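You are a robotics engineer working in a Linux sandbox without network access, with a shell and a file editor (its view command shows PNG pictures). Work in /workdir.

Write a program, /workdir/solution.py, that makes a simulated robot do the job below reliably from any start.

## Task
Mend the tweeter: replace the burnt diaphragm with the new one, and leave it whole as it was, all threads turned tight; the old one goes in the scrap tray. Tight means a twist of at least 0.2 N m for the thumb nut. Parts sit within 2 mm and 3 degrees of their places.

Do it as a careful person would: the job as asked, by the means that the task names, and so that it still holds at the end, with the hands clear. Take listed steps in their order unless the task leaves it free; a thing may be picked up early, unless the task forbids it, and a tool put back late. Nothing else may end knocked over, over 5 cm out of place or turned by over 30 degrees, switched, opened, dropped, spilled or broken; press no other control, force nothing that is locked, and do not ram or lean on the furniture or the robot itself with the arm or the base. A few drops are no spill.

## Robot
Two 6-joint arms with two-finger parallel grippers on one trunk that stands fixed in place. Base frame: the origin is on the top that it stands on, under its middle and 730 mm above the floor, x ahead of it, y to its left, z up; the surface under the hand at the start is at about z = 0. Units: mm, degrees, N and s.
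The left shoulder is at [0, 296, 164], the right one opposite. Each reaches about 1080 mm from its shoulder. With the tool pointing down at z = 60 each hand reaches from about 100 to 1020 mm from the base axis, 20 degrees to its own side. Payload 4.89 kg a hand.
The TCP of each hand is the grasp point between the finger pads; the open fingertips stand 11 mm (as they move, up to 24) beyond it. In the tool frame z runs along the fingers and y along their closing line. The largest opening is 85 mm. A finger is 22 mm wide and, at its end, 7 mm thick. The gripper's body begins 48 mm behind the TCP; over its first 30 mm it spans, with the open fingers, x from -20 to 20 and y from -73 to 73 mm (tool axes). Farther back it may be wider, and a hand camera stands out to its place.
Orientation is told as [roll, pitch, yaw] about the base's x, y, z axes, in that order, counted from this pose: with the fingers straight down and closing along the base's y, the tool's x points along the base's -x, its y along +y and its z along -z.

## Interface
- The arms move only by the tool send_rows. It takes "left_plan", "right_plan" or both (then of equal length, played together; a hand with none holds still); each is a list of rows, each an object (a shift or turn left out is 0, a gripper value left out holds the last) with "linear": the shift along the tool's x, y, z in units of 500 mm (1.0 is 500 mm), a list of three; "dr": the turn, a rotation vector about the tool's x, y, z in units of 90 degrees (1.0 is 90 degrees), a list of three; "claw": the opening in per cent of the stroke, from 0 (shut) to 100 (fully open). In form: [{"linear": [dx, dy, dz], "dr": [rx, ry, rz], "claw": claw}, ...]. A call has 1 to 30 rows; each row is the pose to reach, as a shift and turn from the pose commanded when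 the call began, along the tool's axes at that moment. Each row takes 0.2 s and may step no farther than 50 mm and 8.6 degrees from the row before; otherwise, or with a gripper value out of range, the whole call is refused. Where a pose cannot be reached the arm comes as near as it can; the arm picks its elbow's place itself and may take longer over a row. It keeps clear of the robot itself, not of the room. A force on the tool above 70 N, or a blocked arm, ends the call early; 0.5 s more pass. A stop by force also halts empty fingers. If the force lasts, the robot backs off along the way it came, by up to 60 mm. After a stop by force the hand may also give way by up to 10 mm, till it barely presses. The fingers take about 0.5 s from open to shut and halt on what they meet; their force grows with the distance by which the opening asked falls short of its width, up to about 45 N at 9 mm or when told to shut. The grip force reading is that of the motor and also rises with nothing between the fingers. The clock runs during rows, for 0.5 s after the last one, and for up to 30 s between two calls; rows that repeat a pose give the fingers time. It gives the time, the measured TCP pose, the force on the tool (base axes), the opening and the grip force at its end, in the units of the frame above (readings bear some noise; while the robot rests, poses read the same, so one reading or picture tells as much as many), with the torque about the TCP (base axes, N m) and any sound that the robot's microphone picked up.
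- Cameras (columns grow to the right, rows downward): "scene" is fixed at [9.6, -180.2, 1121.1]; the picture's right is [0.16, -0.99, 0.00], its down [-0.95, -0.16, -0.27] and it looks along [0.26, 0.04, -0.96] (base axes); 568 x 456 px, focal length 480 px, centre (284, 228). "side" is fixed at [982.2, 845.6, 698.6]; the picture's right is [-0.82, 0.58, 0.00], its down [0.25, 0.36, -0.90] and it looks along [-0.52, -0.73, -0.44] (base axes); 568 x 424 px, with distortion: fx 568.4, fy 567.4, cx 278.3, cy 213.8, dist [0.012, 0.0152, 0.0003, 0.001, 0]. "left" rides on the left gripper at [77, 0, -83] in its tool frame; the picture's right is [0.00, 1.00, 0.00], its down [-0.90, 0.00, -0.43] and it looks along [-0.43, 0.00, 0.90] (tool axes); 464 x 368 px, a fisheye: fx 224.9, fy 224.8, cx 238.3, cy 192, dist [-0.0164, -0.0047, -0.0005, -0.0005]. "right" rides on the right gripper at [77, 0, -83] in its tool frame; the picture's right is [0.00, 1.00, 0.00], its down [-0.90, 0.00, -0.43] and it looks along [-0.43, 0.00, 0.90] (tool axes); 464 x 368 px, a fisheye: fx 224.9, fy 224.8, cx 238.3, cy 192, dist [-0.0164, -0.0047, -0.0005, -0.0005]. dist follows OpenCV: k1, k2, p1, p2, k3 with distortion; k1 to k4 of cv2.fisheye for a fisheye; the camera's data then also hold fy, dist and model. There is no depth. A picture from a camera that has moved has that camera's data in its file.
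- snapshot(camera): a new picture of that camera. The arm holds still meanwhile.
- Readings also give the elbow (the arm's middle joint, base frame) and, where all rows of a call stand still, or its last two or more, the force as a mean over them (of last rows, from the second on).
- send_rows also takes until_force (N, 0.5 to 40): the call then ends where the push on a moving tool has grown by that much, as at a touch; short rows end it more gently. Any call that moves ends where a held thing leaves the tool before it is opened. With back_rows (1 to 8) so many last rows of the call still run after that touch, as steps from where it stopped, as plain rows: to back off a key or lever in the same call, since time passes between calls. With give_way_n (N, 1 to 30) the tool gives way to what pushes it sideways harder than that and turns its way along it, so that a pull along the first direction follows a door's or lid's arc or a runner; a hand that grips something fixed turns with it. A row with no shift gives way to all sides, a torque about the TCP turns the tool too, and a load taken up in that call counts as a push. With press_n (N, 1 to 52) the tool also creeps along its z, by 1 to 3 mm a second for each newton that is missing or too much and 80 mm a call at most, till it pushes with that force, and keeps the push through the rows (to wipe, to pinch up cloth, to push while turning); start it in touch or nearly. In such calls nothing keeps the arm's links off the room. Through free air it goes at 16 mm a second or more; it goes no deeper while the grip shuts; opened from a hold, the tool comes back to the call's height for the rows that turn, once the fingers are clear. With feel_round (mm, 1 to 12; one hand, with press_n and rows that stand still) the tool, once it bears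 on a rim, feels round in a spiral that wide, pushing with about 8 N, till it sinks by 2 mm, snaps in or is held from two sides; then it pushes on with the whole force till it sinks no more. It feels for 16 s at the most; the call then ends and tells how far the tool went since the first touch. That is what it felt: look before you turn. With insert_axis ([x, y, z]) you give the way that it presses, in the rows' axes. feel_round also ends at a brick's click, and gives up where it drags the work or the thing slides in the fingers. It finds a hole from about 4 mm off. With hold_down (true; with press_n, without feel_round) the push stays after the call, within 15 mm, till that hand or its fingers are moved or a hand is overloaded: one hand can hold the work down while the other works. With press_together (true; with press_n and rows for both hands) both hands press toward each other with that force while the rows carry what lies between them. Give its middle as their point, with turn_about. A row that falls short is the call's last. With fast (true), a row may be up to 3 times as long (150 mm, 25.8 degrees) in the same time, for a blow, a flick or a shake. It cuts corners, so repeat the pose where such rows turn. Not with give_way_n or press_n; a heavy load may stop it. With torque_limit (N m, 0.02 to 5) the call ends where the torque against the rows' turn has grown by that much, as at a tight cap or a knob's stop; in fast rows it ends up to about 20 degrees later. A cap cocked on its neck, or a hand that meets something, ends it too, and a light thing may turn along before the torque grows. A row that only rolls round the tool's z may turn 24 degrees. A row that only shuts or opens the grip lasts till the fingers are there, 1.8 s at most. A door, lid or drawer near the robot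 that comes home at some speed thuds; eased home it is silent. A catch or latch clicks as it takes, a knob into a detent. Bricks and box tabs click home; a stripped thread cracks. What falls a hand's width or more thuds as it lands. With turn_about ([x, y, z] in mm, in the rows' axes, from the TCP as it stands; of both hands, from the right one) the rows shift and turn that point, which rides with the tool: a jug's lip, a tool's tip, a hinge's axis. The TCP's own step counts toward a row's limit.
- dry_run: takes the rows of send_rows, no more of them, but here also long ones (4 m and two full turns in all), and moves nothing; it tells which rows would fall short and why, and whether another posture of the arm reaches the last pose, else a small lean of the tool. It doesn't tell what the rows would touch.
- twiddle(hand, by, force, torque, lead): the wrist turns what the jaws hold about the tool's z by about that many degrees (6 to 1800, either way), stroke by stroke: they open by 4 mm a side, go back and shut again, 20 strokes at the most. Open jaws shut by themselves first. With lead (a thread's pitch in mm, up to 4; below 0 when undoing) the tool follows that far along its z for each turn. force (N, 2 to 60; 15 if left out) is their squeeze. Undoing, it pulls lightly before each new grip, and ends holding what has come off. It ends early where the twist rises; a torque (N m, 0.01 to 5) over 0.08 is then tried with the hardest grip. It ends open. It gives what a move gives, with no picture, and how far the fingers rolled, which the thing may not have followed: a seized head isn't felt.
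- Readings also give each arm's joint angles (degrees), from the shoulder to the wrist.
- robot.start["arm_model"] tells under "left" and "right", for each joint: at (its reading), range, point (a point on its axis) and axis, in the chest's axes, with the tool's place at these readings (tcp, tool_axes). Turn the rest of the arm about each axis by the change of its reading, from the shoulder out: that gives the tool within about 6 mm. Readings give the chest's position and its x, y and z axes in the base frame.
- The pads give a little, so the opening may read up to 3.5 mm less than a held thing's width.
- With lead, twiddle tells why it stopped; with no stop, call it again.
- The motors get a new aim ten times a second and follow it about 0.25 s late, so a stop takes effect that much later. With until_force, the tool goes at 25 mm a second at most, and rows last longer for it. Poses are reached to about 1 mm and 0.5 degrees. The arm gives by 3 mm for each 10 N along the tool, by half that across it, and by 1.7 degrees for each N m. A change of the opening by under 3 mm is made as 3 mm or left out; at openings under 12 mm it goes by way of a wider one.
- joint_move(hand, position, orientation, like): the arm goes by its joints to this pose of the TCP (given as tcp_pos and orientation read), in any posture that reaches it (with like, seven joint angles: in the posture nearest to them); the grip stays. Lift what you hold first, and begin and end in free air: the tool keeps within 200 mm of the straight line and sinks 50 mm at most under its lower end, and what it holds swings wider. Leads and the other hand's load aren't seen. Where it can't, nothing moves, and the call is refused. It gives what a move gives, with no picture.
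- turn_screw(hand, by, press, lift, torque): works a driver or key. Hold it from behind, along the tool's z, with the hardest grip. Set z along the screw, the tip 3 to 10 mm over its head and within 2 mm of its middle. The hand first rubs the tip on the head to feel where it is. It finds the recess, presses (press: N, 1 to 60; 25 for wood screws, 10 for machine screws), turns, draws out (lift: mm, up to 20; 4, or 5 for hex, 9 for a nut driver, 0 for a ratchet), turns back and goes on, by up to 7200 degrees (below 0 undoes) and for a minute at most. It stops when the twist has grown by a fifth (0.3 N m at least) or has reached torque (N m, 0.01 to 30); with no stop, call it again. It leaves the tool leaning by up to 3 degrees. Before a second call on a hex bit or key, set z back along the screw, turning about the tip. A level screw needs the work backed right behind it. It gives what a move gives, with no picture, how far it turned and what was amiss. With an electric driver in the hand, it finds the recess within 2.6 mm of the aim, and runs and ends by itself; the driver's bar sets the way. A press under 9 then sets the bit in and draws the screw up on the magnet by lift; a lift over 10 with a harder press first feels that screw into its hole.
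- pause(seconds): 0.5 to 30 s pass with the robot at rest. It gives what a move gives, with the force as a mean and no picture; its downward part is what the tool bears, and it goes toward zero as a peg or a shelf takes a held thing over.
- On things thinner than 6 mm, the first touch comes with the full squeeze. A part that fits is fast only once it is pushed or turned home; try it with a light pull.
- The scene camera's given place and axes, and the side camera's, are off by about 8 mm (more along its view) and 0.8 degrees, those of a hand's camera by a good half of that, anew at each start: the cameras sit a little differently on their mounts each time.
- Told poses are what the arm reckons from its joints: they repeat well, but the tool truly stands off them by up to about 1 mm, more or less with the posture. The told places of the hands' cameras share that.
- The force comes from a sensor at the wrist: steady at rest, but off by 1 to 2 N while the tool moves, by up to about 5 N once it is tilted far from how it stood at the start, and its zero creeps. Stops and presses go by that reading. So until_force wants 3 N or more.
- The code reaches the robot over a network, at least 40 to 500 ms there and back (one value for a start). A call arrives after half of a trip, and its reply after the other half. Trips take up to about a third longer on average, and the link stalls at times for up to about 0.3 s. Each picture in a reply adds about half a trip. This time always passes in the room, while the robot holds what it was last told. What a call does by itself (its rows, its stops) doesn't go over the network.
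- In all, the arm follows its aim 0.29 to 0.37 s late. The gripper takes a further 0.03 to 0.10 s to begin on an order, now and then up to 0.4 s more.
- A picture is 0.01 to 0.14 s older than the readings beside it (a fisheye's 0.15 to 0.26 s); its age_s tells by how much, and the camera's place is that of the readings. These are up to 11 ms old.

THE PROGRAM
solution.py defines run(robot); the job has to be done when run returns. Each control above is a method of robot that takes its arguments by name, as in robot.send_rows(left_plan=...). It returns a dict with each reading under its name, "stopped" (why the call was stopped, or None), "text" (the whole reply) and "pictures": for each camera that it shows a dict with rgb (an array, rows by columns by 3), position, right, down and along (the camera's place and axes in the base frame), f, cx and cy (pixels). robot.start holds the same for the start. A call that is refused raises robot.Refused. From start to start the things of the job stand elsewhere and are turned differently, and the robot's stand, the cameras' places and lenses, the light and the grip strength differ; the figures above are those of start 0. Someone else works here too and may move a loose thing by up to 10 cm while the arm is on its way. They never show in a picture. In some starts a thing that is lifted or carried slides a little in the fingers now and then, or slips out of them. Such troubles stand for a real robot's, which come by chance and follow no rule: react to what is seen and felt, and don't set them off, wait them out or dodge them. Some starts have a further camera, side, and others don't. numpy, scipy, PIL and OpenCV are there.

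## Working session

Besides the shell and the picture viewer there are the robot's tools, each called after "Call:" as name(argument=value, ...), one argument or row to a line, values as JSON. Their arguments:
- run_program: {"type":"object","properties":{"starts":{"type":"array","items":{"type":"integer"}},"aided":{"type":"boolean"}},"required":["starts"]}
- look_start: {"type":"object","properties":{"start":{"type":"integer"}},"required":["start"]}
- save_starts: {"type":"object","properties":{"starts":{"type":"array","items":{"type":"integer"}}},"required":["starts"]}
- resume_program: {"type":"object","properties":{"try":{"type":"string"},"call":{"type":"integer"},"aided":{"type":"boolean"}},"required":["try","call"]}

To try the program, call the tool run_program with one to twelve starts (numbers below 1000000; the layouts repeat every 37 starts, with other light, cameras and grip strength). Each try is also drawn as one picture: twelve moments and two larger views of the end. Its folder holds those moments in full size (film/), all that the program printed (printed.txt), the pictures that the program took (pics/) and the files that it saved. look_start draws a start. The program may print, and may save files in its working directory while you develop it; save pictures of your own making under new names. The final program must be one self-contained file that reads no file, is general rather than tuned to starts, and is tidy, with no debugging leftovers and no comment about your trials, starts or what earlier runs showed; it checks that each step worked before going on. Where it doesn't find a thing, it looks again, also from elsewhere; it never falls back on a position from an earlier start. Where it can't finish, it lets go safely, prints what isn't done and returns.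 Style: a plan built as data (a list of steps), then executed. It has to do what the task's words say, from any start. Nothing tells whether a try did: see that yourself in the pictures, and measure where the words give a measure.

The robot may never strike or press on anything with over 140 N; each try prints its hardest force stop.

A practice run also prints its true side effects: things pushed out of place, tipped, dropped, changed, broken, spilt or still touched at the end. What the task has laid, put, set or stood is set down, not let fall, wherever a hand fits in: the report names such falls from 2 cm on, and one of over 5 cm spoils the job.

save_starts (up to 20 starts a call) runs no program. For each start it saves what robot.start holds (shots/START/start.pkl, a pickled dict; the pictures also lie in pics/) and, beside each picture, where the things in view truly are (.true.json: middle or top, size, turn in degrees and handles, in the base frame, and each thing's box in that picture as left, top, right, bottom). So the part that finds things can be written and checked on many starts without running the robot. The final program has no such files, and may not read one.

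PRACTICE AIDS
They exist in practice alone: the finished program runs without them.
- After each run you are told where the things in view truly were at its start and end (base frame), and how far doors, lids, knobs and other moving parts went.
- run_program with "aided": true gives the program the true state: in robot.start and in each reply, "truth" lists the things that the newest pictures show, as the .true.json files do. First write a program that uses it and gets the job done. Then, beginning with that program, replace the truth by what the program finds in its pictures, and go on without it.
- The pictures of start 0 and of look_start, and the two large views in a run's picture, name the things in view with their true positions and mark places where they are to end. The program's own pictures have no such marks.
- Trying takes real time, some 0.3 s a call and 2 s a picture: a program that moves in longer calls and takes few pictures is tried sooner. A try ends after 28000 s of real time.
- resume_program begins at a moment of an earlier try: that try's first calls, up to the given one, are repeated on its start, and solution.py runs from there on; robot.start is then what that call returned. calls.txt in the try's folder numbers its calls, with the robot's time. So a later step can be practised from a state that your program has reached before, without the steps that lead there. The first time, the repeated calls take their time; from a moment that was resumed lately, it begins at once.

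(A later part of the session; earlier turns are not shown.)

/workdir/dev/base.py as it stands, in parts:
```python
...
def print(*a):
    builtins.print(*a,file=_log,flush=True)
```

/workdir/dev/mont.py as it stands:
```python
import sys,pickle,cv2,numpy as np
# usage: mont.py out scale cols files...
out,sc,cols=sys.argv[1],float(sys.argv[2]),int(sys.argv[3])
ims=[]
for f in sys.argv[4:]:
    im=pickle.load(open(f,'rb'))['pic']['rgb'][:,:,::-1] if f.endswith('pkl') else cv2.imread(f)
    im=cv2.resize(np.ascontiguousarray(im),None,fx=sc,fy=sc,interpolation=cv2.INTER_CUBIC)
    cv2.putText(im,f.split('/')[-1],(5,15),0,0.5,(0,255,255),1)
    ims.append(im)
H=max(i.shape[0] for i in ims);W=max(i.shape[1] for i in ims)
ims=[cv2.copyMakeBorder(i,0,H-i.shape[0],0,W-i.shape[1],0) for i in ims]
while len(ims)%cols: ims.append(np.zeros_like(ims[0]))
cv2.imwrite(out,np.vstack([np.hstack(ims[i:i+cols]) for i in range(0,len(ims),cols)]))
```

```bash
cd /workdir; cat runs/012_start0/log.txt | sed 's/TRUTH//; s/(.thumb nut., \[\(20\|17\)[^)]*)//g' | cut -c1-260
```

```text
begin t 77.8 rt 0 [253.0, -126.0, 151.4] [0.0, 0.2, 102.7] err [0. 0. 0.] [0. 0. 0.] F [0.1, -0.4, -0.6] T [0.03, 0.01, 0.0] w 25.7 gf 22.1 J6 159.9  
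turned t 80.0 rt 3 [253.1, -126.0, 151.7] [0.0, 0.2, 101.1] err [0.1 0.  0.3] [-0.    0.01  0.3 ] F [0.2, -0.3, -0.4] T [0.02, 0.01, -0.01] w 25.7 gf 43.6 J6 158.2  
above t 82.2 rt 6 [253.2, -126.0, 136.4] [0.0, 0.2, 101.1] err [ 0.1  0.  -0.6] [-0.    0.01  0.3 ] F [0.09, -0.03, 0.48] T [0.01, -0.05, 0.03] w 25.7 gf 43.5 J6 158.2  
    [('tweeter magnet', [210.0, -111.0, 45.0], -108.0, 0), ('thumb nut', [253.0, -126.0, 110.0], -26.0, 0), , ]
STOPPED stopped in row 9 (left hand): the force on the tool changed by as much as was asked; the commanded pose now lies on the row's line, as far along as the tool got
touch t 84.8 rt 12 [253.2, -125.9, 129.1] [0.0, 0.2, 101.1] err [0. 0. 0.] [0. 0. 0.] F [1.5, 0.2, -0.5] T [0.01, -0.01, 0.05] w 25.7 gf 43.1 J6 158.2 stopped in row 9 (left hand): the force on the tool changed by as much as was asked; the commanded pose now l
    [('tweeter magnet', [210.0, -111.0, 45.0], -108.0, 0), ('thumb nut', [253.0, -125.0, 102.0], -26.0, 0), , ]
STOPPED stopped in row 2 (left hand): it sank and bears again, or is held from two sides; the commanded pose is now the measured one
felt t 89.9 rt 29 [253.2, -125.8, 129.1] [-0.1, 0.4, 100.6] err [0. 0. 0.] [0. 0. 0.] F [0.43, 1.19, 5.85] T [0.01, 0.01, 0.01] w 25.7 gf 43.4 J6 157.7 stopped in row 2 (left hand): it sank and bears again, or is held from two sides; the commanded pose is now 
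screw 0 t 93.7 rt 42 [253.8, -125.6, 128.2] [0.1, 0.3, 148.9] err [ 0.6   0.21 -0.03] [ 0.13 -0.03  0.3 ] F [0.3, -1.0, 0.3] T [0.04, 0.02, 0.05] w 25.7 gf 43.1 J6 -154.0  
    [('tweeter magnet', [210.0, -111.0, 45.0], -108.0, 0), ('thumb nut', [253.0, -126.0, 101.0], 22.0, 0), , ]
pull t 95.2 rt 47 [253.8, -125.6, 128.3] [0.1, 0.3, 148.9] err [ 0.6   0.21 -1.93] [ 0.13 -0.03  0.3 ] F [0.59, -1.2, -4.99] T [-0.01, -0.06, 0.02] w 25.7 gf 43.3 J6 -154.0  
regrip t 101.8 rt 57 [253.5, -125.7, 128.1] [-0.1, 0.1, 100.7] err [ 0.3   0.11 -0.13] [0.29 0.06 0.1 ] F [-0.19, -0.4, 0.44] T [0.04, 0.05, 0.02] w 25.7 gf 44.9 J6 157.9  
screw 1 t 105.2 rt 68 [253.4, -125.6, 127.5] [0.0, 0.2, 148.7] err [0.19 0.21 0.13] [0.27 0.   0.1 ] F [-0.1, -1.1, -0.1] T [0.22, -0.06, 0.06] w 25.7 gf 44.7 J6 -154.2  
    [('tweeter magnet', [210.0, -111.0, 45.0], -108.0, 0), ('thumb nut', [253.0, -126.0, 101.0], 70.0, 0), , ]
pull t 106.6 rt 74 [253.4, -125.6, 127.5] [0.0, 0.2, 148.7] err [ 0.19  0.21 -1.87] [0.27 0.   0.1 ] F [0.32, -1.72, -4.23] T [0.16, -0.1, 0.06] w 25.7 gf 44.4 J6 -154.2  
regrip t 113.3 rt 84 [253.2, -125.6, 127.3] [-0.1, 0.4, 100.8] err [-0.01  0.21 -0.07] [ 0.  -0.   0.2] F [-0.4, 0.02, 0.55] T [-0.05, -0.03, 0.01] w 25.7 gf 44.6 J6 157.8  
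screw 2 t 116.9 rt 96 [253.4, -125.6, 126.4] [0.0, 0.2, 148.6] err [ 0.19  0.22 -0.1 ] [0.27 0.   0.  ] F [0.0, -0.2, 0.5] T [0.01, -0.03, 0.04] w 25.7 gf 45.3 J6 -154.3  
    [('tweeter magnet', [210.0, -111.0, 45.0], -108.0, 0), ('thumb nut', [253.0, -126.0, 100.0], 118.0, 0), , ]
pull t 118.4 rt 100 [253.4, -125.6, 126.4] [0.0, 0.2, 148.6] err [ 0.19  0.22 -2.1 ] [0.27 0.   0.  ] F [0.24, -0.9, -4.56] T [0.0, -0.07, 0.03] w 25.7 gf 44.4 J6 -154.3  
regrip t 125.0 rt 110 [253.3, -125.6, 126.2] [-0.2, 0.2, 100.7] err [ 0.09  0.22 -0.3 ] [ 0.22 -0.06  0.1 ] F [-0.84, -0.46, 0.77] T [-0.02, 0.01, 0.03] w 25.7 gf 44.4 J6 157.8  
screw 3 t 128.4 rt 120 [253.3, -125.5, 125.3] [0.0, 0.2, 148.9] err [ 0.09  0.32 -0.33] [0.27 0.   0.3 ] F [-0.3, -0.8, 0.1] T [0.21, -0.09, 0.06] w 25.7 gf 44.2 J6 -154.0  
    [('tweeter magnet', [210.0, -111.0, 45.0], -108.0, 0), ('thumb nut', [253.0, -126.0, 99.0], 166.0, 0), , ]
regrip t 134.2 rt 129 [253.2, -125.4, 125.3] [-0.2, 0.4, 100.5] err [-0.01  0.42 -0.33] [ 0.02 -0.1  -0.1 ] F [-0.31, -0.19, 0.67] T [-0.02, 0.04, 0.07] w 26.1 gf 45.6 J6 157.6  
screw 4 t 137.6 rt 140 [253.4, -125.4, 124.2] [0.0, 0.2, 148.7] err [ 0.19  0.43 -0.57] [0.27 0.   0.1 ] F [-0.1, -0.6, 0.3] T [0.19, -0.04, 0.07] w 26.1 gf 44.4 J6 -154.2  
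    [('tweeter magnet', [210.0, -111.0, 45.0], -108.0, 0), ('thumb nut', [253.0, -125.0, 98.0], -146.0, 0), , ]
regrip t 143.4 rt 150 [253.5, -125.6, 124.1] [-0.1, 0.1, 101.0] err [ 0.29  0.23 -0.67] [0.29 0.06 0.4 ] F [-0.51, -0.23, 0.65] T [-0.04, -0.05, 0.03] w 26.1 gf 44.8 J6 158.1  
screw 5 t 146.7 rt 161 [253.7, -125.5, 123.5] [0.0, 0.1, 148.7] err [ 0.48  0.33 -0.4 ] [0.32 0.09 0.1 ] F [-0.2, -0.4, 0.3] T [0.2, -0.05, 0.05] w 26.1 gf 44.5 J6 -154.1  
    [('tweeter magnet', [210.0, -111.0, 45.0], -108.0, 0), ('thumb nut', [253.0, -125.0, 97.0], -98.0, 0), , ]
regrip t 152.5 rt 170 [253.5, -125.4, 123.9] [-0.1, 0.5, 100.6] err [ 0.28  0.43 -0.  ] [-0.1  -0.02 -0.  ] F [-0.22, -0.29, 0.46] T [0.05, 0.03, 0.03] w 26.1 gf 44.7 J6 157.7  
STOPPED stopped in row 13 (left hand): the torque grew by the amount asked; the commanded pose is now the measured one
screw 6 t 156.0 rt 180 [253.8, -125.4, 123.1] [0.3, 0.1, 162.8] err [0. 0. 0.] [0. 0. 0.] F [0.1, 0.9, 0.5] T [0.02, -0.17, -0.15] w 25.7 gf 45.1 J6 -140.2 stopped in row 13 (left hand): the torque grew by the amount asked; the commanded pose is now the measur
    [('tweeter magnet', [210.0, -111.0, 45.0], -108.0, 0), ('thumb nut', [253.0, -125.0, 96.0], -30.0, 0), , ]
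time: 156.0
left_tcp_pos: [253.8, -125.4, 123.1]
left_orientation: [0.3, 0.1, 162.8]
left_ft_force: [0.1, 0.9, 0.5]
left_wrist_torque: [0.02, -0.17, -0.15]
left_grip_width: 25.7
left_finger_force: 45.1
left_joint angles: [57.0, 17.5, 0.0, 104.0, 121.7, 89.8, -140.2]
left_elbow: [124.2, 309.1, 569.1]
right_tcp_pos: [565.5, -491.8, 324.4]
right_orientation: [0.0, 0.0, 0.0]
right_ft_force: [-0.2, 0.5, 0.0]
right_wrist_torque: [-0.07, -0.01, 0.0]
right_grip_width: 85.1
right_finger_force: 0.1
right_joint angles: [-23.3, 0.2, 0.0, 93.1, 93.3, 90.0, -23.3]
right_elbow: [63.8, -413.9, 588.9]
left joints allow a turn about the tool's z of: [30.0, -310.0]
chest position: [0.1, -0.1, 164.0]
chest axes: [[1.0, 0.0, 0.0], [0.0, 1.0, 0.0], [0.0, 0.0, 1.0]]
stopped in row 13 (left hand): the torque grew by the amount asked; the commanded pose is now the measured one
rest t 157.2 rt 184 [253.8, -125.4, 123.1] [0.2, 0.1, 163.3] err [0. 0. 0.] [ 0.1  -0.03  0.5 ] F [0.45, 0.5, 0.54] T [-0.28, 0.11, 0.01] w 25.7 gf 44.6 J6 -139.7  
regrip t 162.5 rt 192 [253.4, -125.1, 122.8] [0.1, 0.1, 63.4] err [-0.4  0.3 -0.3] [0.27 0.14 0.9 ] F [-0.94, 0.47, 0.46] T [0.09, -0.02, 0.07] w 26.1 gf 44.6 J6 120.4  
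tight 0 t 163.5 rt 194 [253.4, -125.1, 122.8] [0.1, 0.1, 61.7] err [-0.4  0.3 -0.3] [0.28 0.15 1.2 ] F [-0.7, -0.3, 0.1] T [0.01, -0.24, 0.22] w 26.1 gf 44.4 J6 118.7  
    [('tweeter magnet', [210.0, -111.0, 45.0], -108.0, 0), ('thumb nut', [253.0, -125.0, 96.0], -31.0, 0), , ]
tight 1 t 164.6 rt 198 [253.4, -125.1, 122.8] [0.1, 0.1, 59.5] err [-0.4  0.3 -0.3] [0.28 0.15 1.  ] F [-0.9, -0.2, 0.3] T [0.01, -0.09, 0.22] w 26.1 gf 45.6 J6 116.4  
tight 2 t 165.5 rt 202 [253.4, -125.1, 122.8] [0.1, 0.1, 57.7] err [-0.4  0.3 -0.3] [0.29 0.15 1.2 ] F [0.8, -1.3, 0.9] T [-0.19, -0.17, 0.29] w 26.1 gf 44.6 J6 114.7  
tight 3 t 166.5 rt 205 [253.4, -125.1, 122.8] [0.1, 0.1, 55.7] err [-0.4  0.3 -0.3] [0.29 0.15 1.2 ] F [-1.0, 1.7, 2.5] T [-0.16, -0.08, 0.29] w 26.1 gf 44.5 J6 112.7  
    [('tweeter magnet', [210.0, -111.0, 45.0], -108.0, 0), ('thumb nut', [253.0, -125.0, 96.0], -37.0, 0), , ]
tight 4 t 167.6 rt 209 [253.4, -125.1, 122.8] [0.1, 0.2, 53.7] err [-0.4  0.3 -0.3] [0.22 0.21 1.2 ] F [1.1, -1.3, 0.4] T [0.14, 0.18, 0.32] w 26.1 gf 44.8 J6 110.7  
tight 5 t 168.5 rt 212 [253.4, -125.1, 122.8] [0.1, 0.2, 51.6] err [-0.4  0.3 -0.3] [0.22 0.21 1.1 ] F [-0.6, 1.1, 2.4] T [0.12, 0.17, 0.39] w 26.1 gf 45.3 J6 108.6  
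tight 6 t 169.5 rt 215 [253.4, -125.1, 122.8] [0.0, 0.2, 50.0] err [-0.4  0.3 -0.3] [0.16 0.14 1.5 ] F [-0.3, 0.1, 0.8] T [-0.08, -0.07, 0.43] w 26.1 gf 44.8 J6 107.0  
    [('tweeter magnet', [210.0, -111.0, 45.0], -108.0, 0), ('thumb nut', [253.0, -125.0, 96.0], -42.0, 0), , ]
tight 7 t 170.6 rt 219 [253.5, -125.1, 122.8] [0.0, 0.2, 47.9] err [-0.3  0.3 -0.3] [0.17 0.15 1.4 ] F [0.6, -1.1, 0.4] T [0.03, 0.04, 0.41] w 26.1 gf 44.5 J6 104.9  
tight 8 t 171.6 rt 222 [253.5, -125.1, 122.7] [0.0, 0.2, 45.7] err [-0.3  0.3 -0.4] [0.17 0.15 1.2 ] F [0.2, 0.1, 0.4] T [-0.05, 0.0, 0.39] w 26.1 gf 45.2 J6 102.7  
tight 9 t 172.6 rt 225 [253.5, -125.0, 122.7] [0.0, 0.2, 44.0] err [-0.3  0.4 -0.4] [0.18 0.16 1.5 ] F [0.5, -0.9, 0.0] T [-0.02, -0.04, 0.33] w 26.1 gf 44.9 J6 100.9  
    [('tweeter magnet', [210.0, -111.0, 45.0], -108.0, 0), ('thumb nut', [253.0, -125.0, 96.0], -44.0, 0), , ]
tight 10 t 173.8 rt 229 [253.6, -125.0, 122.7] [0.0, 0.2, 41.7] err [-0.2  0.4 -0.4] [0.18 0.16 1.2 ] F [0.1, -0.7, -0.4] T [-0.07, -0.11, 0.31] w 26.1 gf 44.7 J6 98.7  
tight 11 t 174.7 rt 232 [253.6, -125.0, 122.7] [0.0, 0.2, 39.8] err [-0.2  0.4 -0.4] [0.19 0.17 1.3 ] F [0.6, -1.0, 0.0] T [0.03, 0.05, 0.27] w 25.7 gf 44.7 J6 96.8  
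tight 12 t 175.7 rt 235 [253.7, -125.0, 122.7] [0.0, 0.2, 37.5] err [-0.1  0.4 -0.4] [0.2  0.17 1.  ] F [0.4, -0.3, 0.4] T [-0.02, 0.01, 0.25] w 25.7 gf 44.5 J6 94.5  
    [('tweeter magnet', [210.0, -111.0, 45.0], -108.0, 0), ('thumb nut', [253.0, -126.0, 96.0], -45.0, 0), , ]
tight 13 t 176.8 rt 239 [253.7, -125.0, 122.7] [0.0, 0.2, 35.8] err [-0.1  0.4 -0.4] [0.2  0.17 1.3 ] F [0.4, 0.1, 0.3] T [-0.04, 0.02, 0.28] w 25.7 gf 44.8 J6 92.8  
tight 14 t 177.7 rt 242 [253.8, -125.0, 122.7] [0.0, 0.2, 33.8] err [ 0.   0.4 -0.4] [0.21 0.18 1.3 ] F [0.1, -0.2, 0.7] T [0.05, 0.01, 0.34] w 25.7 gf 45.0 J6 90.8  
tight 15 t 178.8 rt 245 [253.8, -125.0, 122.7] [0.0, 0.2, 31.8] err [ 0.   0.4 -0.4] [0.21 0.18 1.3 ] F [0.1, 0.3, 0.5] T [-0.05, -0.02, 0.4] w 25.7 gf 45.2 J6 88.7  
    [('tweeter magnet', [210.0, -111.0, 45.0], -108.0, 0), ('thumb nut', [253.0, -126.0, 96.0], -46.0, 0), , ]
tight 16 t 179.9 rt 250 [253.9, -125.0, 122.7] [0.0, 0.2, 29.9] err [ 0.1  0.4 -0.4] [0.22 0.19 1.4 ] F [0.2, -0.7, 0.0] T [0.05, -0.03, 0.45] w 25.7 gf 45.2 J6 86.8  
tight 17 t 180.8 rt 253 [254.0, -125.0, 122.7] [0.0, 0.2, 27.9] err [ 0.2  0.4 -0.4] [0.22 0.19 1.4 ] F [0.1, -0.6, 0.1] T [0.01, -0.04, 0.49] w 25.7 gf 45.0 J6 84.8  
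tight 18 t 181.8 rt 256 [254.1, -125.0, 122.7] [0.0, 0.2, 26.0] err [ 0.3  0.4 -0.4] [0.23 0.19 1.5 ] F [0.0, 0.0, 1.3] T [0.1, 0.03, 0.51] w 25.7 gf 45.1 J6 82.9  
    [('tweeter magnet', [210.0, -111.0, 45.0], -108.0, 0), ('thumb nut', [253.0, -126.0, 96.0], -49.0, 0), , ]
tight 19 t 183.1 rt 262 [253.6, -125.4, 122.7] [0.0, 0.2, 24.0] err [-0.2  0.  -0.4] [0.24 0.19 1.5 ] F [0.3, -1.8, 0.4] T [-0.03, -0.12, 0.53] w 25.7 gf 45.0 J6 81.0  
rest t 184.2 rt 267 [253.6, -125.5, 122.7] [0.0, 0.2, 23.5] err [-0.2 -0.1 -0.4] [0.24 0.19 1.  ] F [-0.4, -1.21, 1.15] T [0.21, 0.09, 0.33] w 25.7 gf 45.3 J6 80.5  
    [('tweeter magnet', [209.0, -111.0, 45.0], -109.0, 0), ('thumb nut', [253.0, -126.0, 96.0], -51.0, 0), , ]
```

```bash
cd /workdir; cat > dev/lay.py <<'E'
import json,pickle,numpy as np
names=set()
for s in range(37):
    th={}
    for c in ['scene','side','left','right']:
        for t in json.load(open(f'shots/{s}/pics/000_{c}.true.json'))['things']:
            th.setdefault(t['name'],[]); 
            if not any(u.get('centre',u.get('top'))==t.get('centre',t.get('top')) for u in th[t['name']]): th[t['name']].append(t)
    names|=set(th)
    d=pickle.load(open(f'shots/{s}/start.pkl','rb'))
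    g=lambda n:(th[n][0].get('centre',th[n][0].get('top')),th[n][0].get('yaw')) if n in th else None
    m=g('tweeter magnet'); L=th['tweeter leaflet'][0]
    a=np.radians(L['yaw']); u=np.array([np.cos(a),np.sin(a)]); n=np.array([-u[1],u[0]])
    dd=np.array(m[0][:2])-L['centre'][:2]
    print(s,'mag',[int(x) for x in m[0]],int(m[1]),'leaf',[int(x) for x in L['centre'][:2]],L['size'],int(L['yaw']),'d %.0f %.0f'%(abs(dd@n)-L['size'][1]/2,dd@u),'dia',g('diaphragm')[0],'scrap',(g('scrap tray') or g('scrap'))[0][:2],'L',d['left_tcp_pos'],'J1',d['left_joint angles'][0],d['right_joint angles'][0], th['tweeter magnet'][0]['size'])
print(names)
print(d['arm_model'])
E
python dev/lay.py
```

```text
0 mag [210, -111, 45] -108 leaf [594, 27] [420.0, 193.0, 265.0] -89 d 290 131 dia [395.0, 188.0, 15.0] scrap [216.0, 189.0] L [560.1, 31.2, 329.7] J1 25.6 -23.3 [127.0, 127.0, 89.0]
1 mag [211, -103, 45] -72 leaf [594, 30] [420.0, 193.0, 265.0] -90 d 286 133 dia [401.0, 182.0, 15.0] scrap [245.0, 187.0] L [545.2, 130.7, 279.6] J1 17.0 -18.4 [127.0, 127.0, 89.0]
2 mag [208, -34, 45] -20 leaf [594, 30] [420.0, 193.0, 265.0] -90 d 290 64 dia [416.0, 185.0, 15.0] scrap [237.0, 197.0] L [563.5, 291.4, 282.2] J1 -0.6 11.8 [127.0, 127.0, 89.0]
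3 mag [235, -109, 45] -79 leaf [587, 45] [420.0, 193.0, 265.0] -90 d 256 154 dia [400.0, 164.0, 15.0] scrap [209.0, 152.0] L [558.1, 58.9, 361.9] J1 23.3 -14.7 [127.0, 127.0, 89.0]
4 mag [136, -103, 45] -100 leaf [592, 30] [420.0, 193.0, 265.0] -90 d 360 133 dia [393.0, 177.0, 15.0] scrap [235.0, 225.0] L [561.0, -3.8, 337.2] J1 28.4 -25.1 [127.0, 127.0, 89.0]
5 mag [188, -170, 45] -35 leaf [594, 30] [420.0, 193.0, 265.0] -90 d 310 200 dia [401.0, 215.0, 15.0] scrap [227.0, 163.0] L [384.7, -50.3, 357.2] J1 41.8 -31.5 [127.0, 127.0, 89.0]
6 mag [341, -16, 45] -69 leaf [594, 24] [420.0, 193.0, 265.0] -89 d 157 36 dia [405.0, 159.0, 15.0] scrap [187.0, 174.0] L [549.5, 241.0, 344.2] J1 5.2 13.9 [127.0, 127.0, 89.0]
7 mag [167, -193, 45] -148 leaf [594, 30] [420.0, 193.0, 265.0] -90 d 330 223 dia [395.0, 163.0, 15.0] scrap [202.0, 216.0] L [559.2, -44.5, 314.9] J1 31.6 -47.2 [127.0, 127.0, 89.0]
8 mag [352, -57, 45] -88 leaf [587, 11] [420.0, 193.0, 265.0] -91 d 137 72 dia [394.0, 167.0, 15.0] scrap [205.0, 154.0] L [534.0, 173.2, 348.9] J1 13.0 -10.7 [127.0, 127.0, 89.0]
9 mag [147, -18, 45] -57 leaf [594, 30] [420.0, 193.0, 265.0] -90 d 350 48 dia [397.0, 165.0, 15.0] scrap [193.0, 206.0] L [513.5, 225.6, 363.3] J1 7.4 9.7 [127.0, 127.0, 89.0]
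10 mag [209, -23, 45] -130 leaf [594, 30] [420.0, 193.0, 265.0] -90 d 288 53 dia [407.0, 152.0, 15.0] scrap [220.0, 203.0] L [591.9, 308.9, 293.8] J1 -2.4 10.8 [127.0, 127.0, 89.0]
11 mag [158, -136, 45] -54 leaf [594, 30] [420.0, 193.0, 265.0] -90 d 340 166 dia [411.0, 186.0, 15.0] scrap [216.0, 179.0] L [596.0, 9.7, 279.5] J1 25.9 -34.4 [127.0, 127.0, 89.0]
12 mag [201, 25, 45] -92 leaf [588, 42] [420.0, 193.0, 265.0] -91 d 290 24 dia [398.0, 192.0, 15.0] scrap [178.0, 185.0] L [468.8, 378.0, 289.3] J1 -13.2 22.1 [127.0, 127.0, 89.0]
13 mag [311, -16, 45] -142 leaf [590, 26] [420.0, 193.0, 265.0] -91 d 182 47 dia [397.0, 216.0, 15.0] scrap [222.0, 172.0] L [513.6, 225.8, 301.2] J1 7.4 3.7 [127.0, 127.0, 89.0]
14 mag [226, -81, 45] -131 leaf [594, 30] [420.0, 193.0, 265.0] -90 d 272 111 dia [409.0, 202.0, 15.0] scrap [176.0, 197.0] L [542.1, 145.3, 307.4] J1 15.7 -20.4 [127.0, 127.0, 89.0]
15 mag [333, -46, 45] -86 leaf [589, 32] [420.0, 193.0, 265.0] -88 d 162 69 dia [390.0, 164.0, 15.0] scrap [218.0, 225.0] L [527.6, 191.1, 338.8] J1 11.2 -1.4 [127.0, 127.0, 89.0]
16 mag [160, -12, 45] -91 leaf [593, 34] [420.0, 193.0, 265.0] -91 d 336 54 dia [401.0, 152.0, 15.0] scrap [209.0, 209.0] L [515.6, 221.5, 369.9] J1 7.9 11.1 [127.0, 127.0, 89.0]
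17 mag [396, -37, 45] -109 leaf [590, 43] [420.0, 193.0, 265.0] -90 d 98 80 dia [398.0, 162.0, 15.0] scrap [206.0, 169.0] L [533.8, 172.2, 318.9] J1 13.1 3.9 [127.0, 127.0, 89.0]
18 mag [305, -84, 45] -150 leaf [592, 28] [420.0, 193.0, 265.0] -89 d 192 107 dia [404.0, 167.0, 15.0] scrap [188.0, 161.0] L [587.7, 135.1, 283.5] J1 15.4 -4.1 [127.0, 127.0, 89.0]
19 mag [195, -229, 45] -163 leaf [584, 31] [420.0, 193.0, 265.0] -91 d 288 267 dia [398.0, 160.0, 15.0] scrap [204.0, 175.0] L [468.1, -76.3, 377.2] J1 38.5 -13.4 [127.0, 127.0, 89.0]
20 mag [159, -68, 45] -82 leaf [582, 37] [420.0, 193.0, 265.0] -90 d 326 105 dia [405.0, 160.0, 15.0] scrap [174.0, 147.0] L [556.1, 73.8, 342.2] J1 22.1 -1.8 [127.0, 127.0, 89.0]
21 mag [296, -82, 45] -114 leaf [594, 30] [420.0, 193.0, 265.0] -90 d 202 112 dia [415.0, 194.0, 15.0] scrap [248.0, 187.0] L [538.1, 159.0, 341.3] J1 14.4 -0.9 [127.0, 127.0, 89.0]
22 mag [208, 9, 45] -96 leaf [591, 39] [420.0, 193.0, 265.0] -88 d 287 17 dia [398.0, 154.0, 15.0] scrap [201.0, 170.0] L [516.6, 377.1, 305.3] J1 -11.7 9.3 [127.0, 127.0, 89.0]
23 mag [294, -123, 45] -97 leaf [594, 30] [420.0, 193.0, 265.0] -90 d 204 153 dia [402.0, 199.0, 15.0] scrap [206.0, 171.0] L [560.7, 11.8, 310.1] J1 27.2 -13.7 [127.0, 127.0, 89.0]
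24 mag [248, -39, 45] -73 leaf [589, 34] [420.0, 193.0, 265.0] -90 d 244 73 dia [391.0, 153.0, 15.0] scrap [234.0, 201.0] L [552.8, 285.0, 352.2] J1 0.1 5.4 [127.0, 127.0, 89.0]
25 mag [233, -80, 45] -75 leaf [594, 30] [420.0, 193.0, 265.0] -90 d 264 110 dia [392.0, 169.0, 15.0] scrap [213.0, 181.0] L [542.2, 144.3, 327.5] J1 15.8 -12.3 [127.0, 127.0, 89.0]
26 mag [346, -68, 45] -99 leaf [592, 17] [420.0, 193.0, 265.0] -90 d 150 85 dia [403.0, 174.0, 15.0] scrap [236.0, 188.0] L [530.1, 183.2, 278.7] J1 12.0 0.3 [127.0, 127.0, 89.0]
27 mag [349, -60, 45] -136 leaf [582, 41] [420.0, 193.0, 265.0] -90 d 136 101 dia [405.0, 160.0, 15.0] scrap [256.0, 227.0] L [533.8, 173.9, 374.9] J1 12.9 5.0 [127.0, 127.0, 89.0]
28 mag [294, -87, 45] -48 leaf [585, 18] [420.0, 193.0, 265.0] -90 d 194 105 dia [403.0, 174.0, 15.0] scrap [209.0, 195.0] L [466.7, 88.1, 358.8] J1 24.4 -11.6 [127.0, 127.0, 89.0]
29 mag [289, -94, 45] -47 leaf [594, 30] [420.0, 193.0, 265.0] -90 d 208 124 dia [403.0, 194.0, 15.0] scrap [218.0, 188.0] L [545.2, 132.4, 337.7] J1 16.9 -2.4 [127.0, 127.0, 89.0]
30 mag [286, -23, 45] -150 leaf [594, 30] [420.0, 193.0, 265.0] -90 d 212 53 dia [399.0, 179.0, 15.0] scrap [220.0, 184.0] L [517.2, 218.0, 288.8] J1 8.3 4.0 [127.0, 127.0, 89.0]
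31 mag [147, -154, 45] -123 leaf [594, 30] [420.0, 193.0, 265.0] -90 d 350 184 dia [410.0, 153.0, 15.0] scrap [208.0, 113.0] L [386.8, -34.7, 337.4] J1 40.4 -31.5 [127.0, 127.0, 89.0]
32 mag [118, -114, 45] -95 leaf [594, 30] [420.0, 193.0, 265.0] -90 d 380 144 dia [405.0, 182.0, 15.0] scrap [241.0, 39.0] L [382.5, -64.5, 291.7] J1 43.1 -26.3 [127.0, 127.0, 89.0]
33 mag [313, -18, 45] -116 leaf [592, 27] [420.0, 193.0, 265.0] -91 d 182 50 dia [395.0, 167.0, 15.0] scrap [197.0, 211.0] L [515.6, 220.6, 367.0] J1 8.0 10.9 [127.0, 127.0, 89.0]
34 mag [170, -42, 45] -82 leaf [589, 14] [420.0, 193.0, 265.0] -92 d 320 71 dia [389.0, 166.0, 15.0] scrap [198.0, 223.0] L [535.8, 166.5, 356.1] J1 13.6 -6.4 [127.0, 127.0, 89.0]
35 mag [179, -35, 45] -99 leaf [591, 40] [420.0, 193.0, 265.0] -89 d 317 68 dia [399.0, 175.0, 15.0] scrap [247.0, 215.0] L [536.9, 165.1, 359.0] J1 13.8 6.3 [127.0, 127.0, 89.0]
36 mag [335, -28, 45] -65 leaf [594, 30] [420.0, 193.0, 265.0] -90 d 162 58 dia [408.0, 166.0, 15.0] scrap [237.0, 160.0] L [562.9, 227.6, 287.5] J1 6.5 1.6 [127.0, 127.0, 89.0]
{'thumb nut', 'tweeter leaflet', 'diaphragm', 'back cover', 'red band t-shirt', 'scrap', 'tweeter magnet', 'scrap tray', 'white spares tray', 'duster'}
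{'left': {'at': [6.5, 4.51, 0.01, 94.01, 98.57, 89.95, 6.52], 'range': [[-170.0, 170.0], [-95.0, 112.0], [0.0, 0.0], [2.0, 164.0], [-66.0, 273.0], [-170.0, 170.0], [-175.0, 175.0]], 'point': [[60.0, 420.0, 0.0], [44.4, 282.9, 0.0], [44.4, 282.9, 0.0], [92.4, 409.3, 423.7], [477.6, 365.4, 365.7], [463.2, 239.2, 365.7], [562.7, 227.8, 265.8]], 'axis': [[0.0, 0.0, -1.0], [0.1132, 0.9936, 0.0], [0.0, 0.0, 0.0], [0.1132, 0.9936, 0.0], [-0.1132, -0.9936, 0.0], [0.9936, -0.1132, 0.0009], [-0.0008, 0.001, 1.0]], 'slides': [False, False, False, False, False, False, False], 'tcp': [562.8, 227.7, 123.7], 'tool_axes': [[-1.0, -0.0004, -0.0008], [-0.0004, 1.0, -0.001], [0.0008, -0.001, -1.0]]}, 'right': {'at': [1.59, 3.36, 0.0, 85.52, 88.88, 89.99, 1.59], 'range': [[-170.0, 170.0], [-95.0, 112.0], [0.0, 0.0], [2.0, 164.0], [-66.0, 273.0], [-170.0, 170.0], [-175.0, 175.0]], 'point': [[60.0, -420.0, 0.0], [56.2, -282.1, 0.0], [56.2, -282.1, 0.0], [84.7, -412.3, 424.3], [476.5, -401.4, 432.0], [472.9, -274.5, 432.0], [572.9, -271.7, 332.0]], 'axis': [[0.0, 0.0, 1.0], [-0.0278, 0.9996, 0.0], [0.0, 0.0, 0.0], [-0.0278, 0.9996, 0.0], [0.0278, -0.9996, 0.0], [-0.9996, -0.0278, 0.0], [0.0, 0.0001, -1.0]], 'slides': [False, False, False, False, False, False, False], 'tcp': [572.9, -271.7, 189.9], 'tool_axes': [[-1.0, -0.0001, 0.0], [-0.0001, 1.0, 0.0001], [0.0, 0.0001, -1.0]]}}
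```

View /workdir/v/scenes.png

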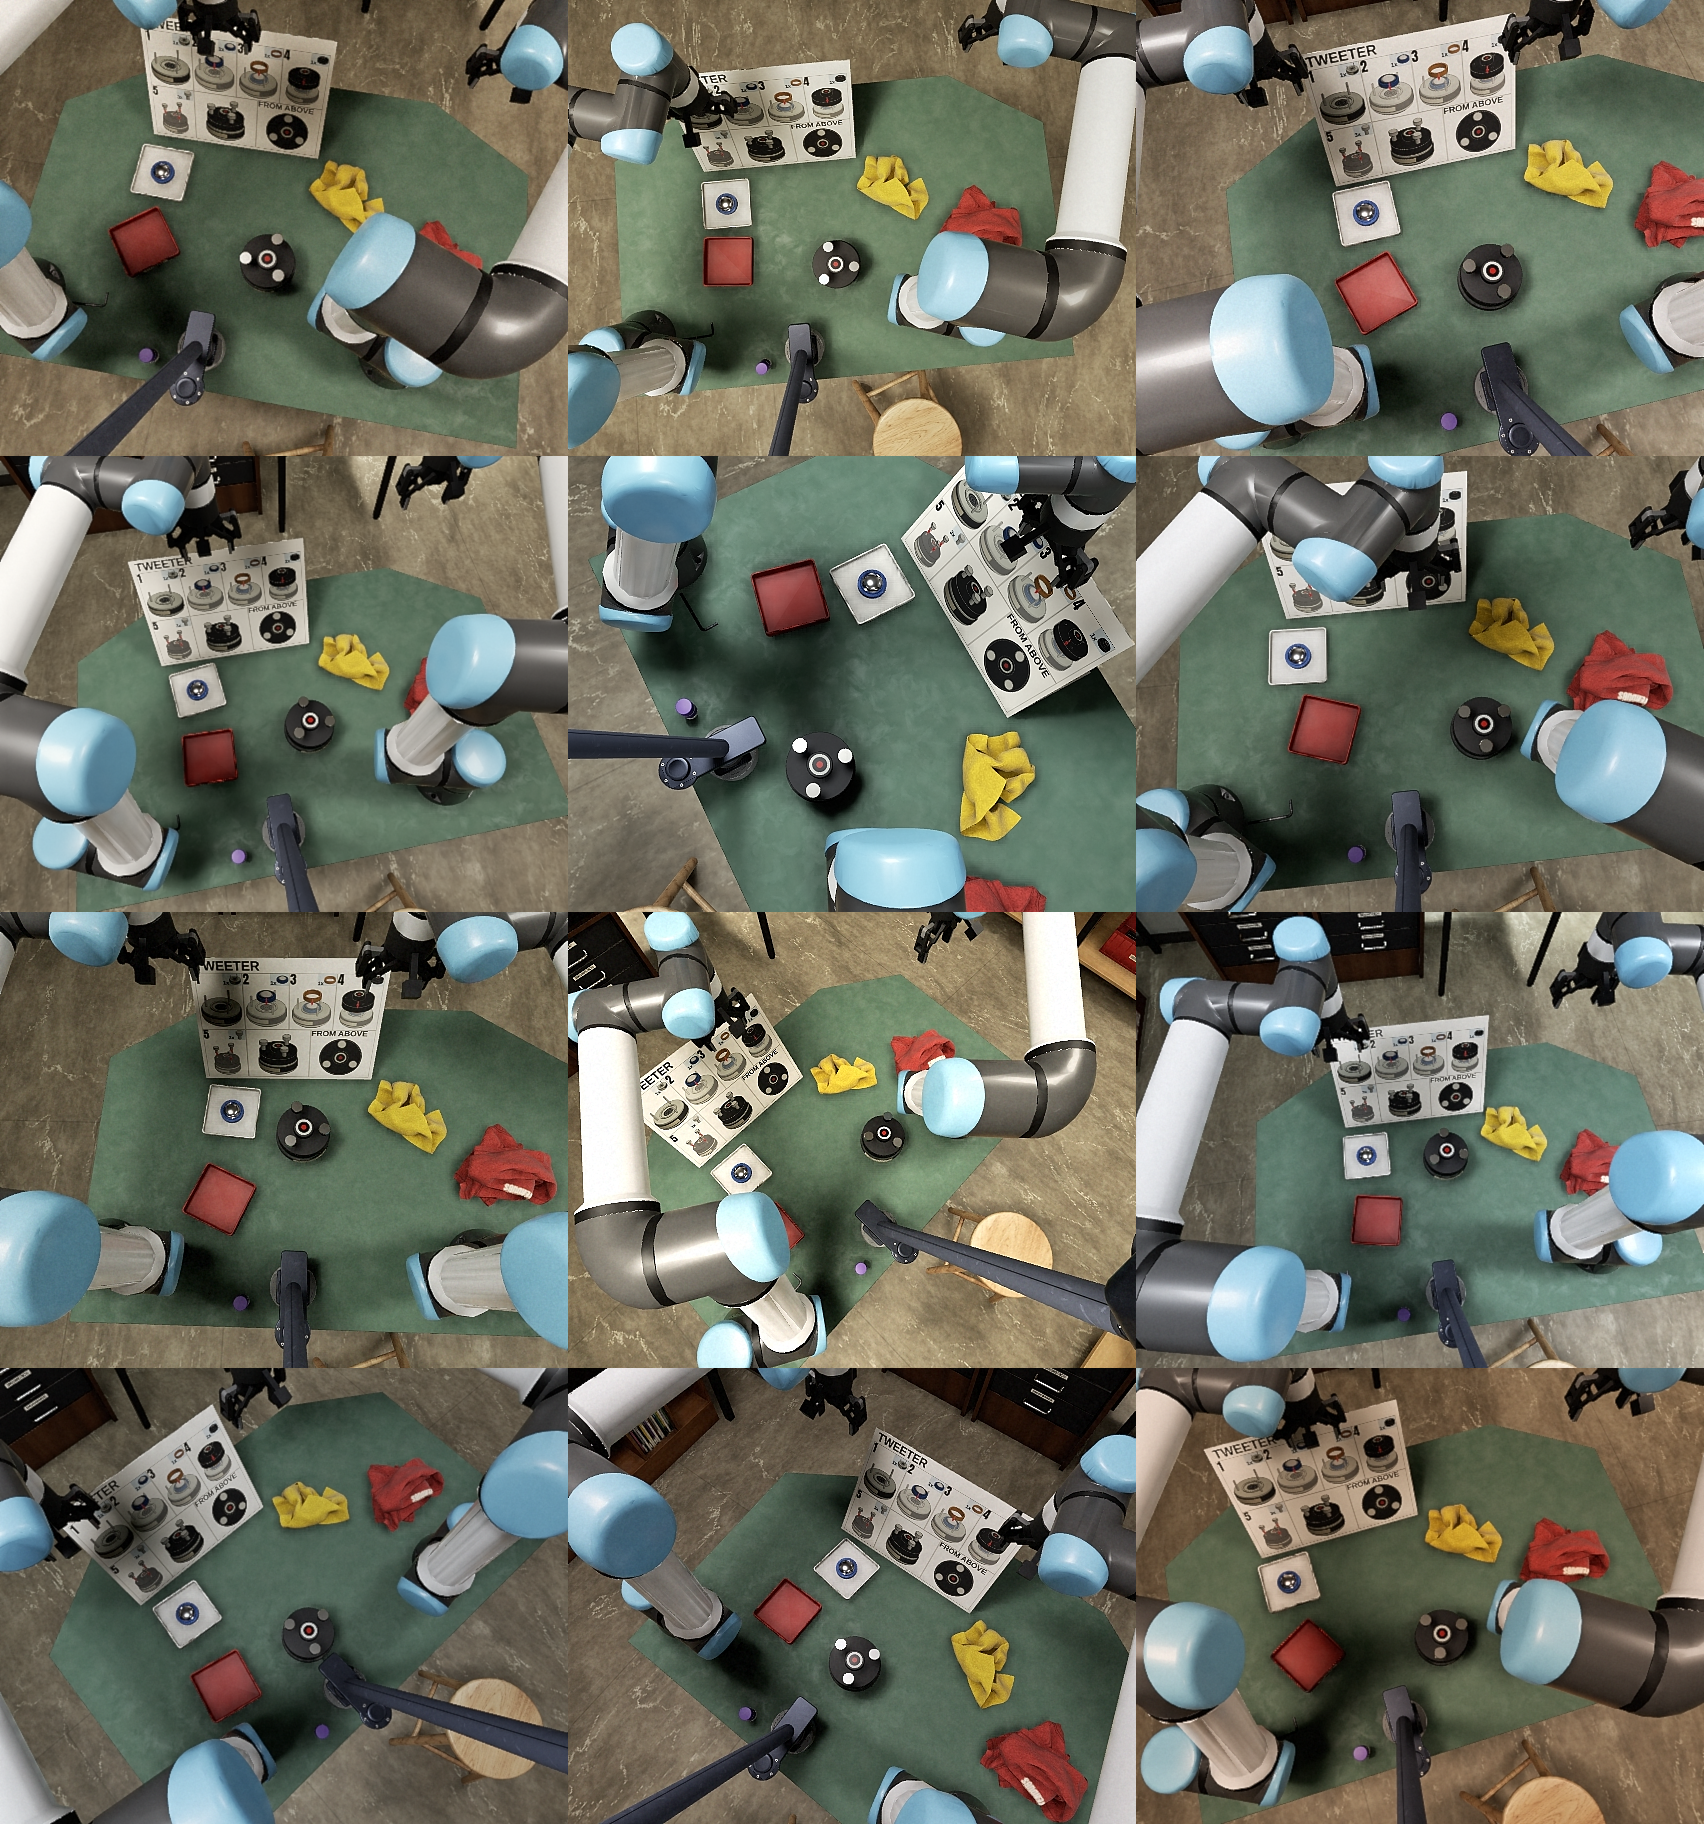

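```bash
cd /workdir; python dev/mont.py v/a.png 1.0 3 shots/{19,7,31,32,5,12}/pics/000_side.png shots/{19,7,31}/pics/000_scene.png shots/{19,7,31}/pics/000_right.png
```

```text
(no output)
```

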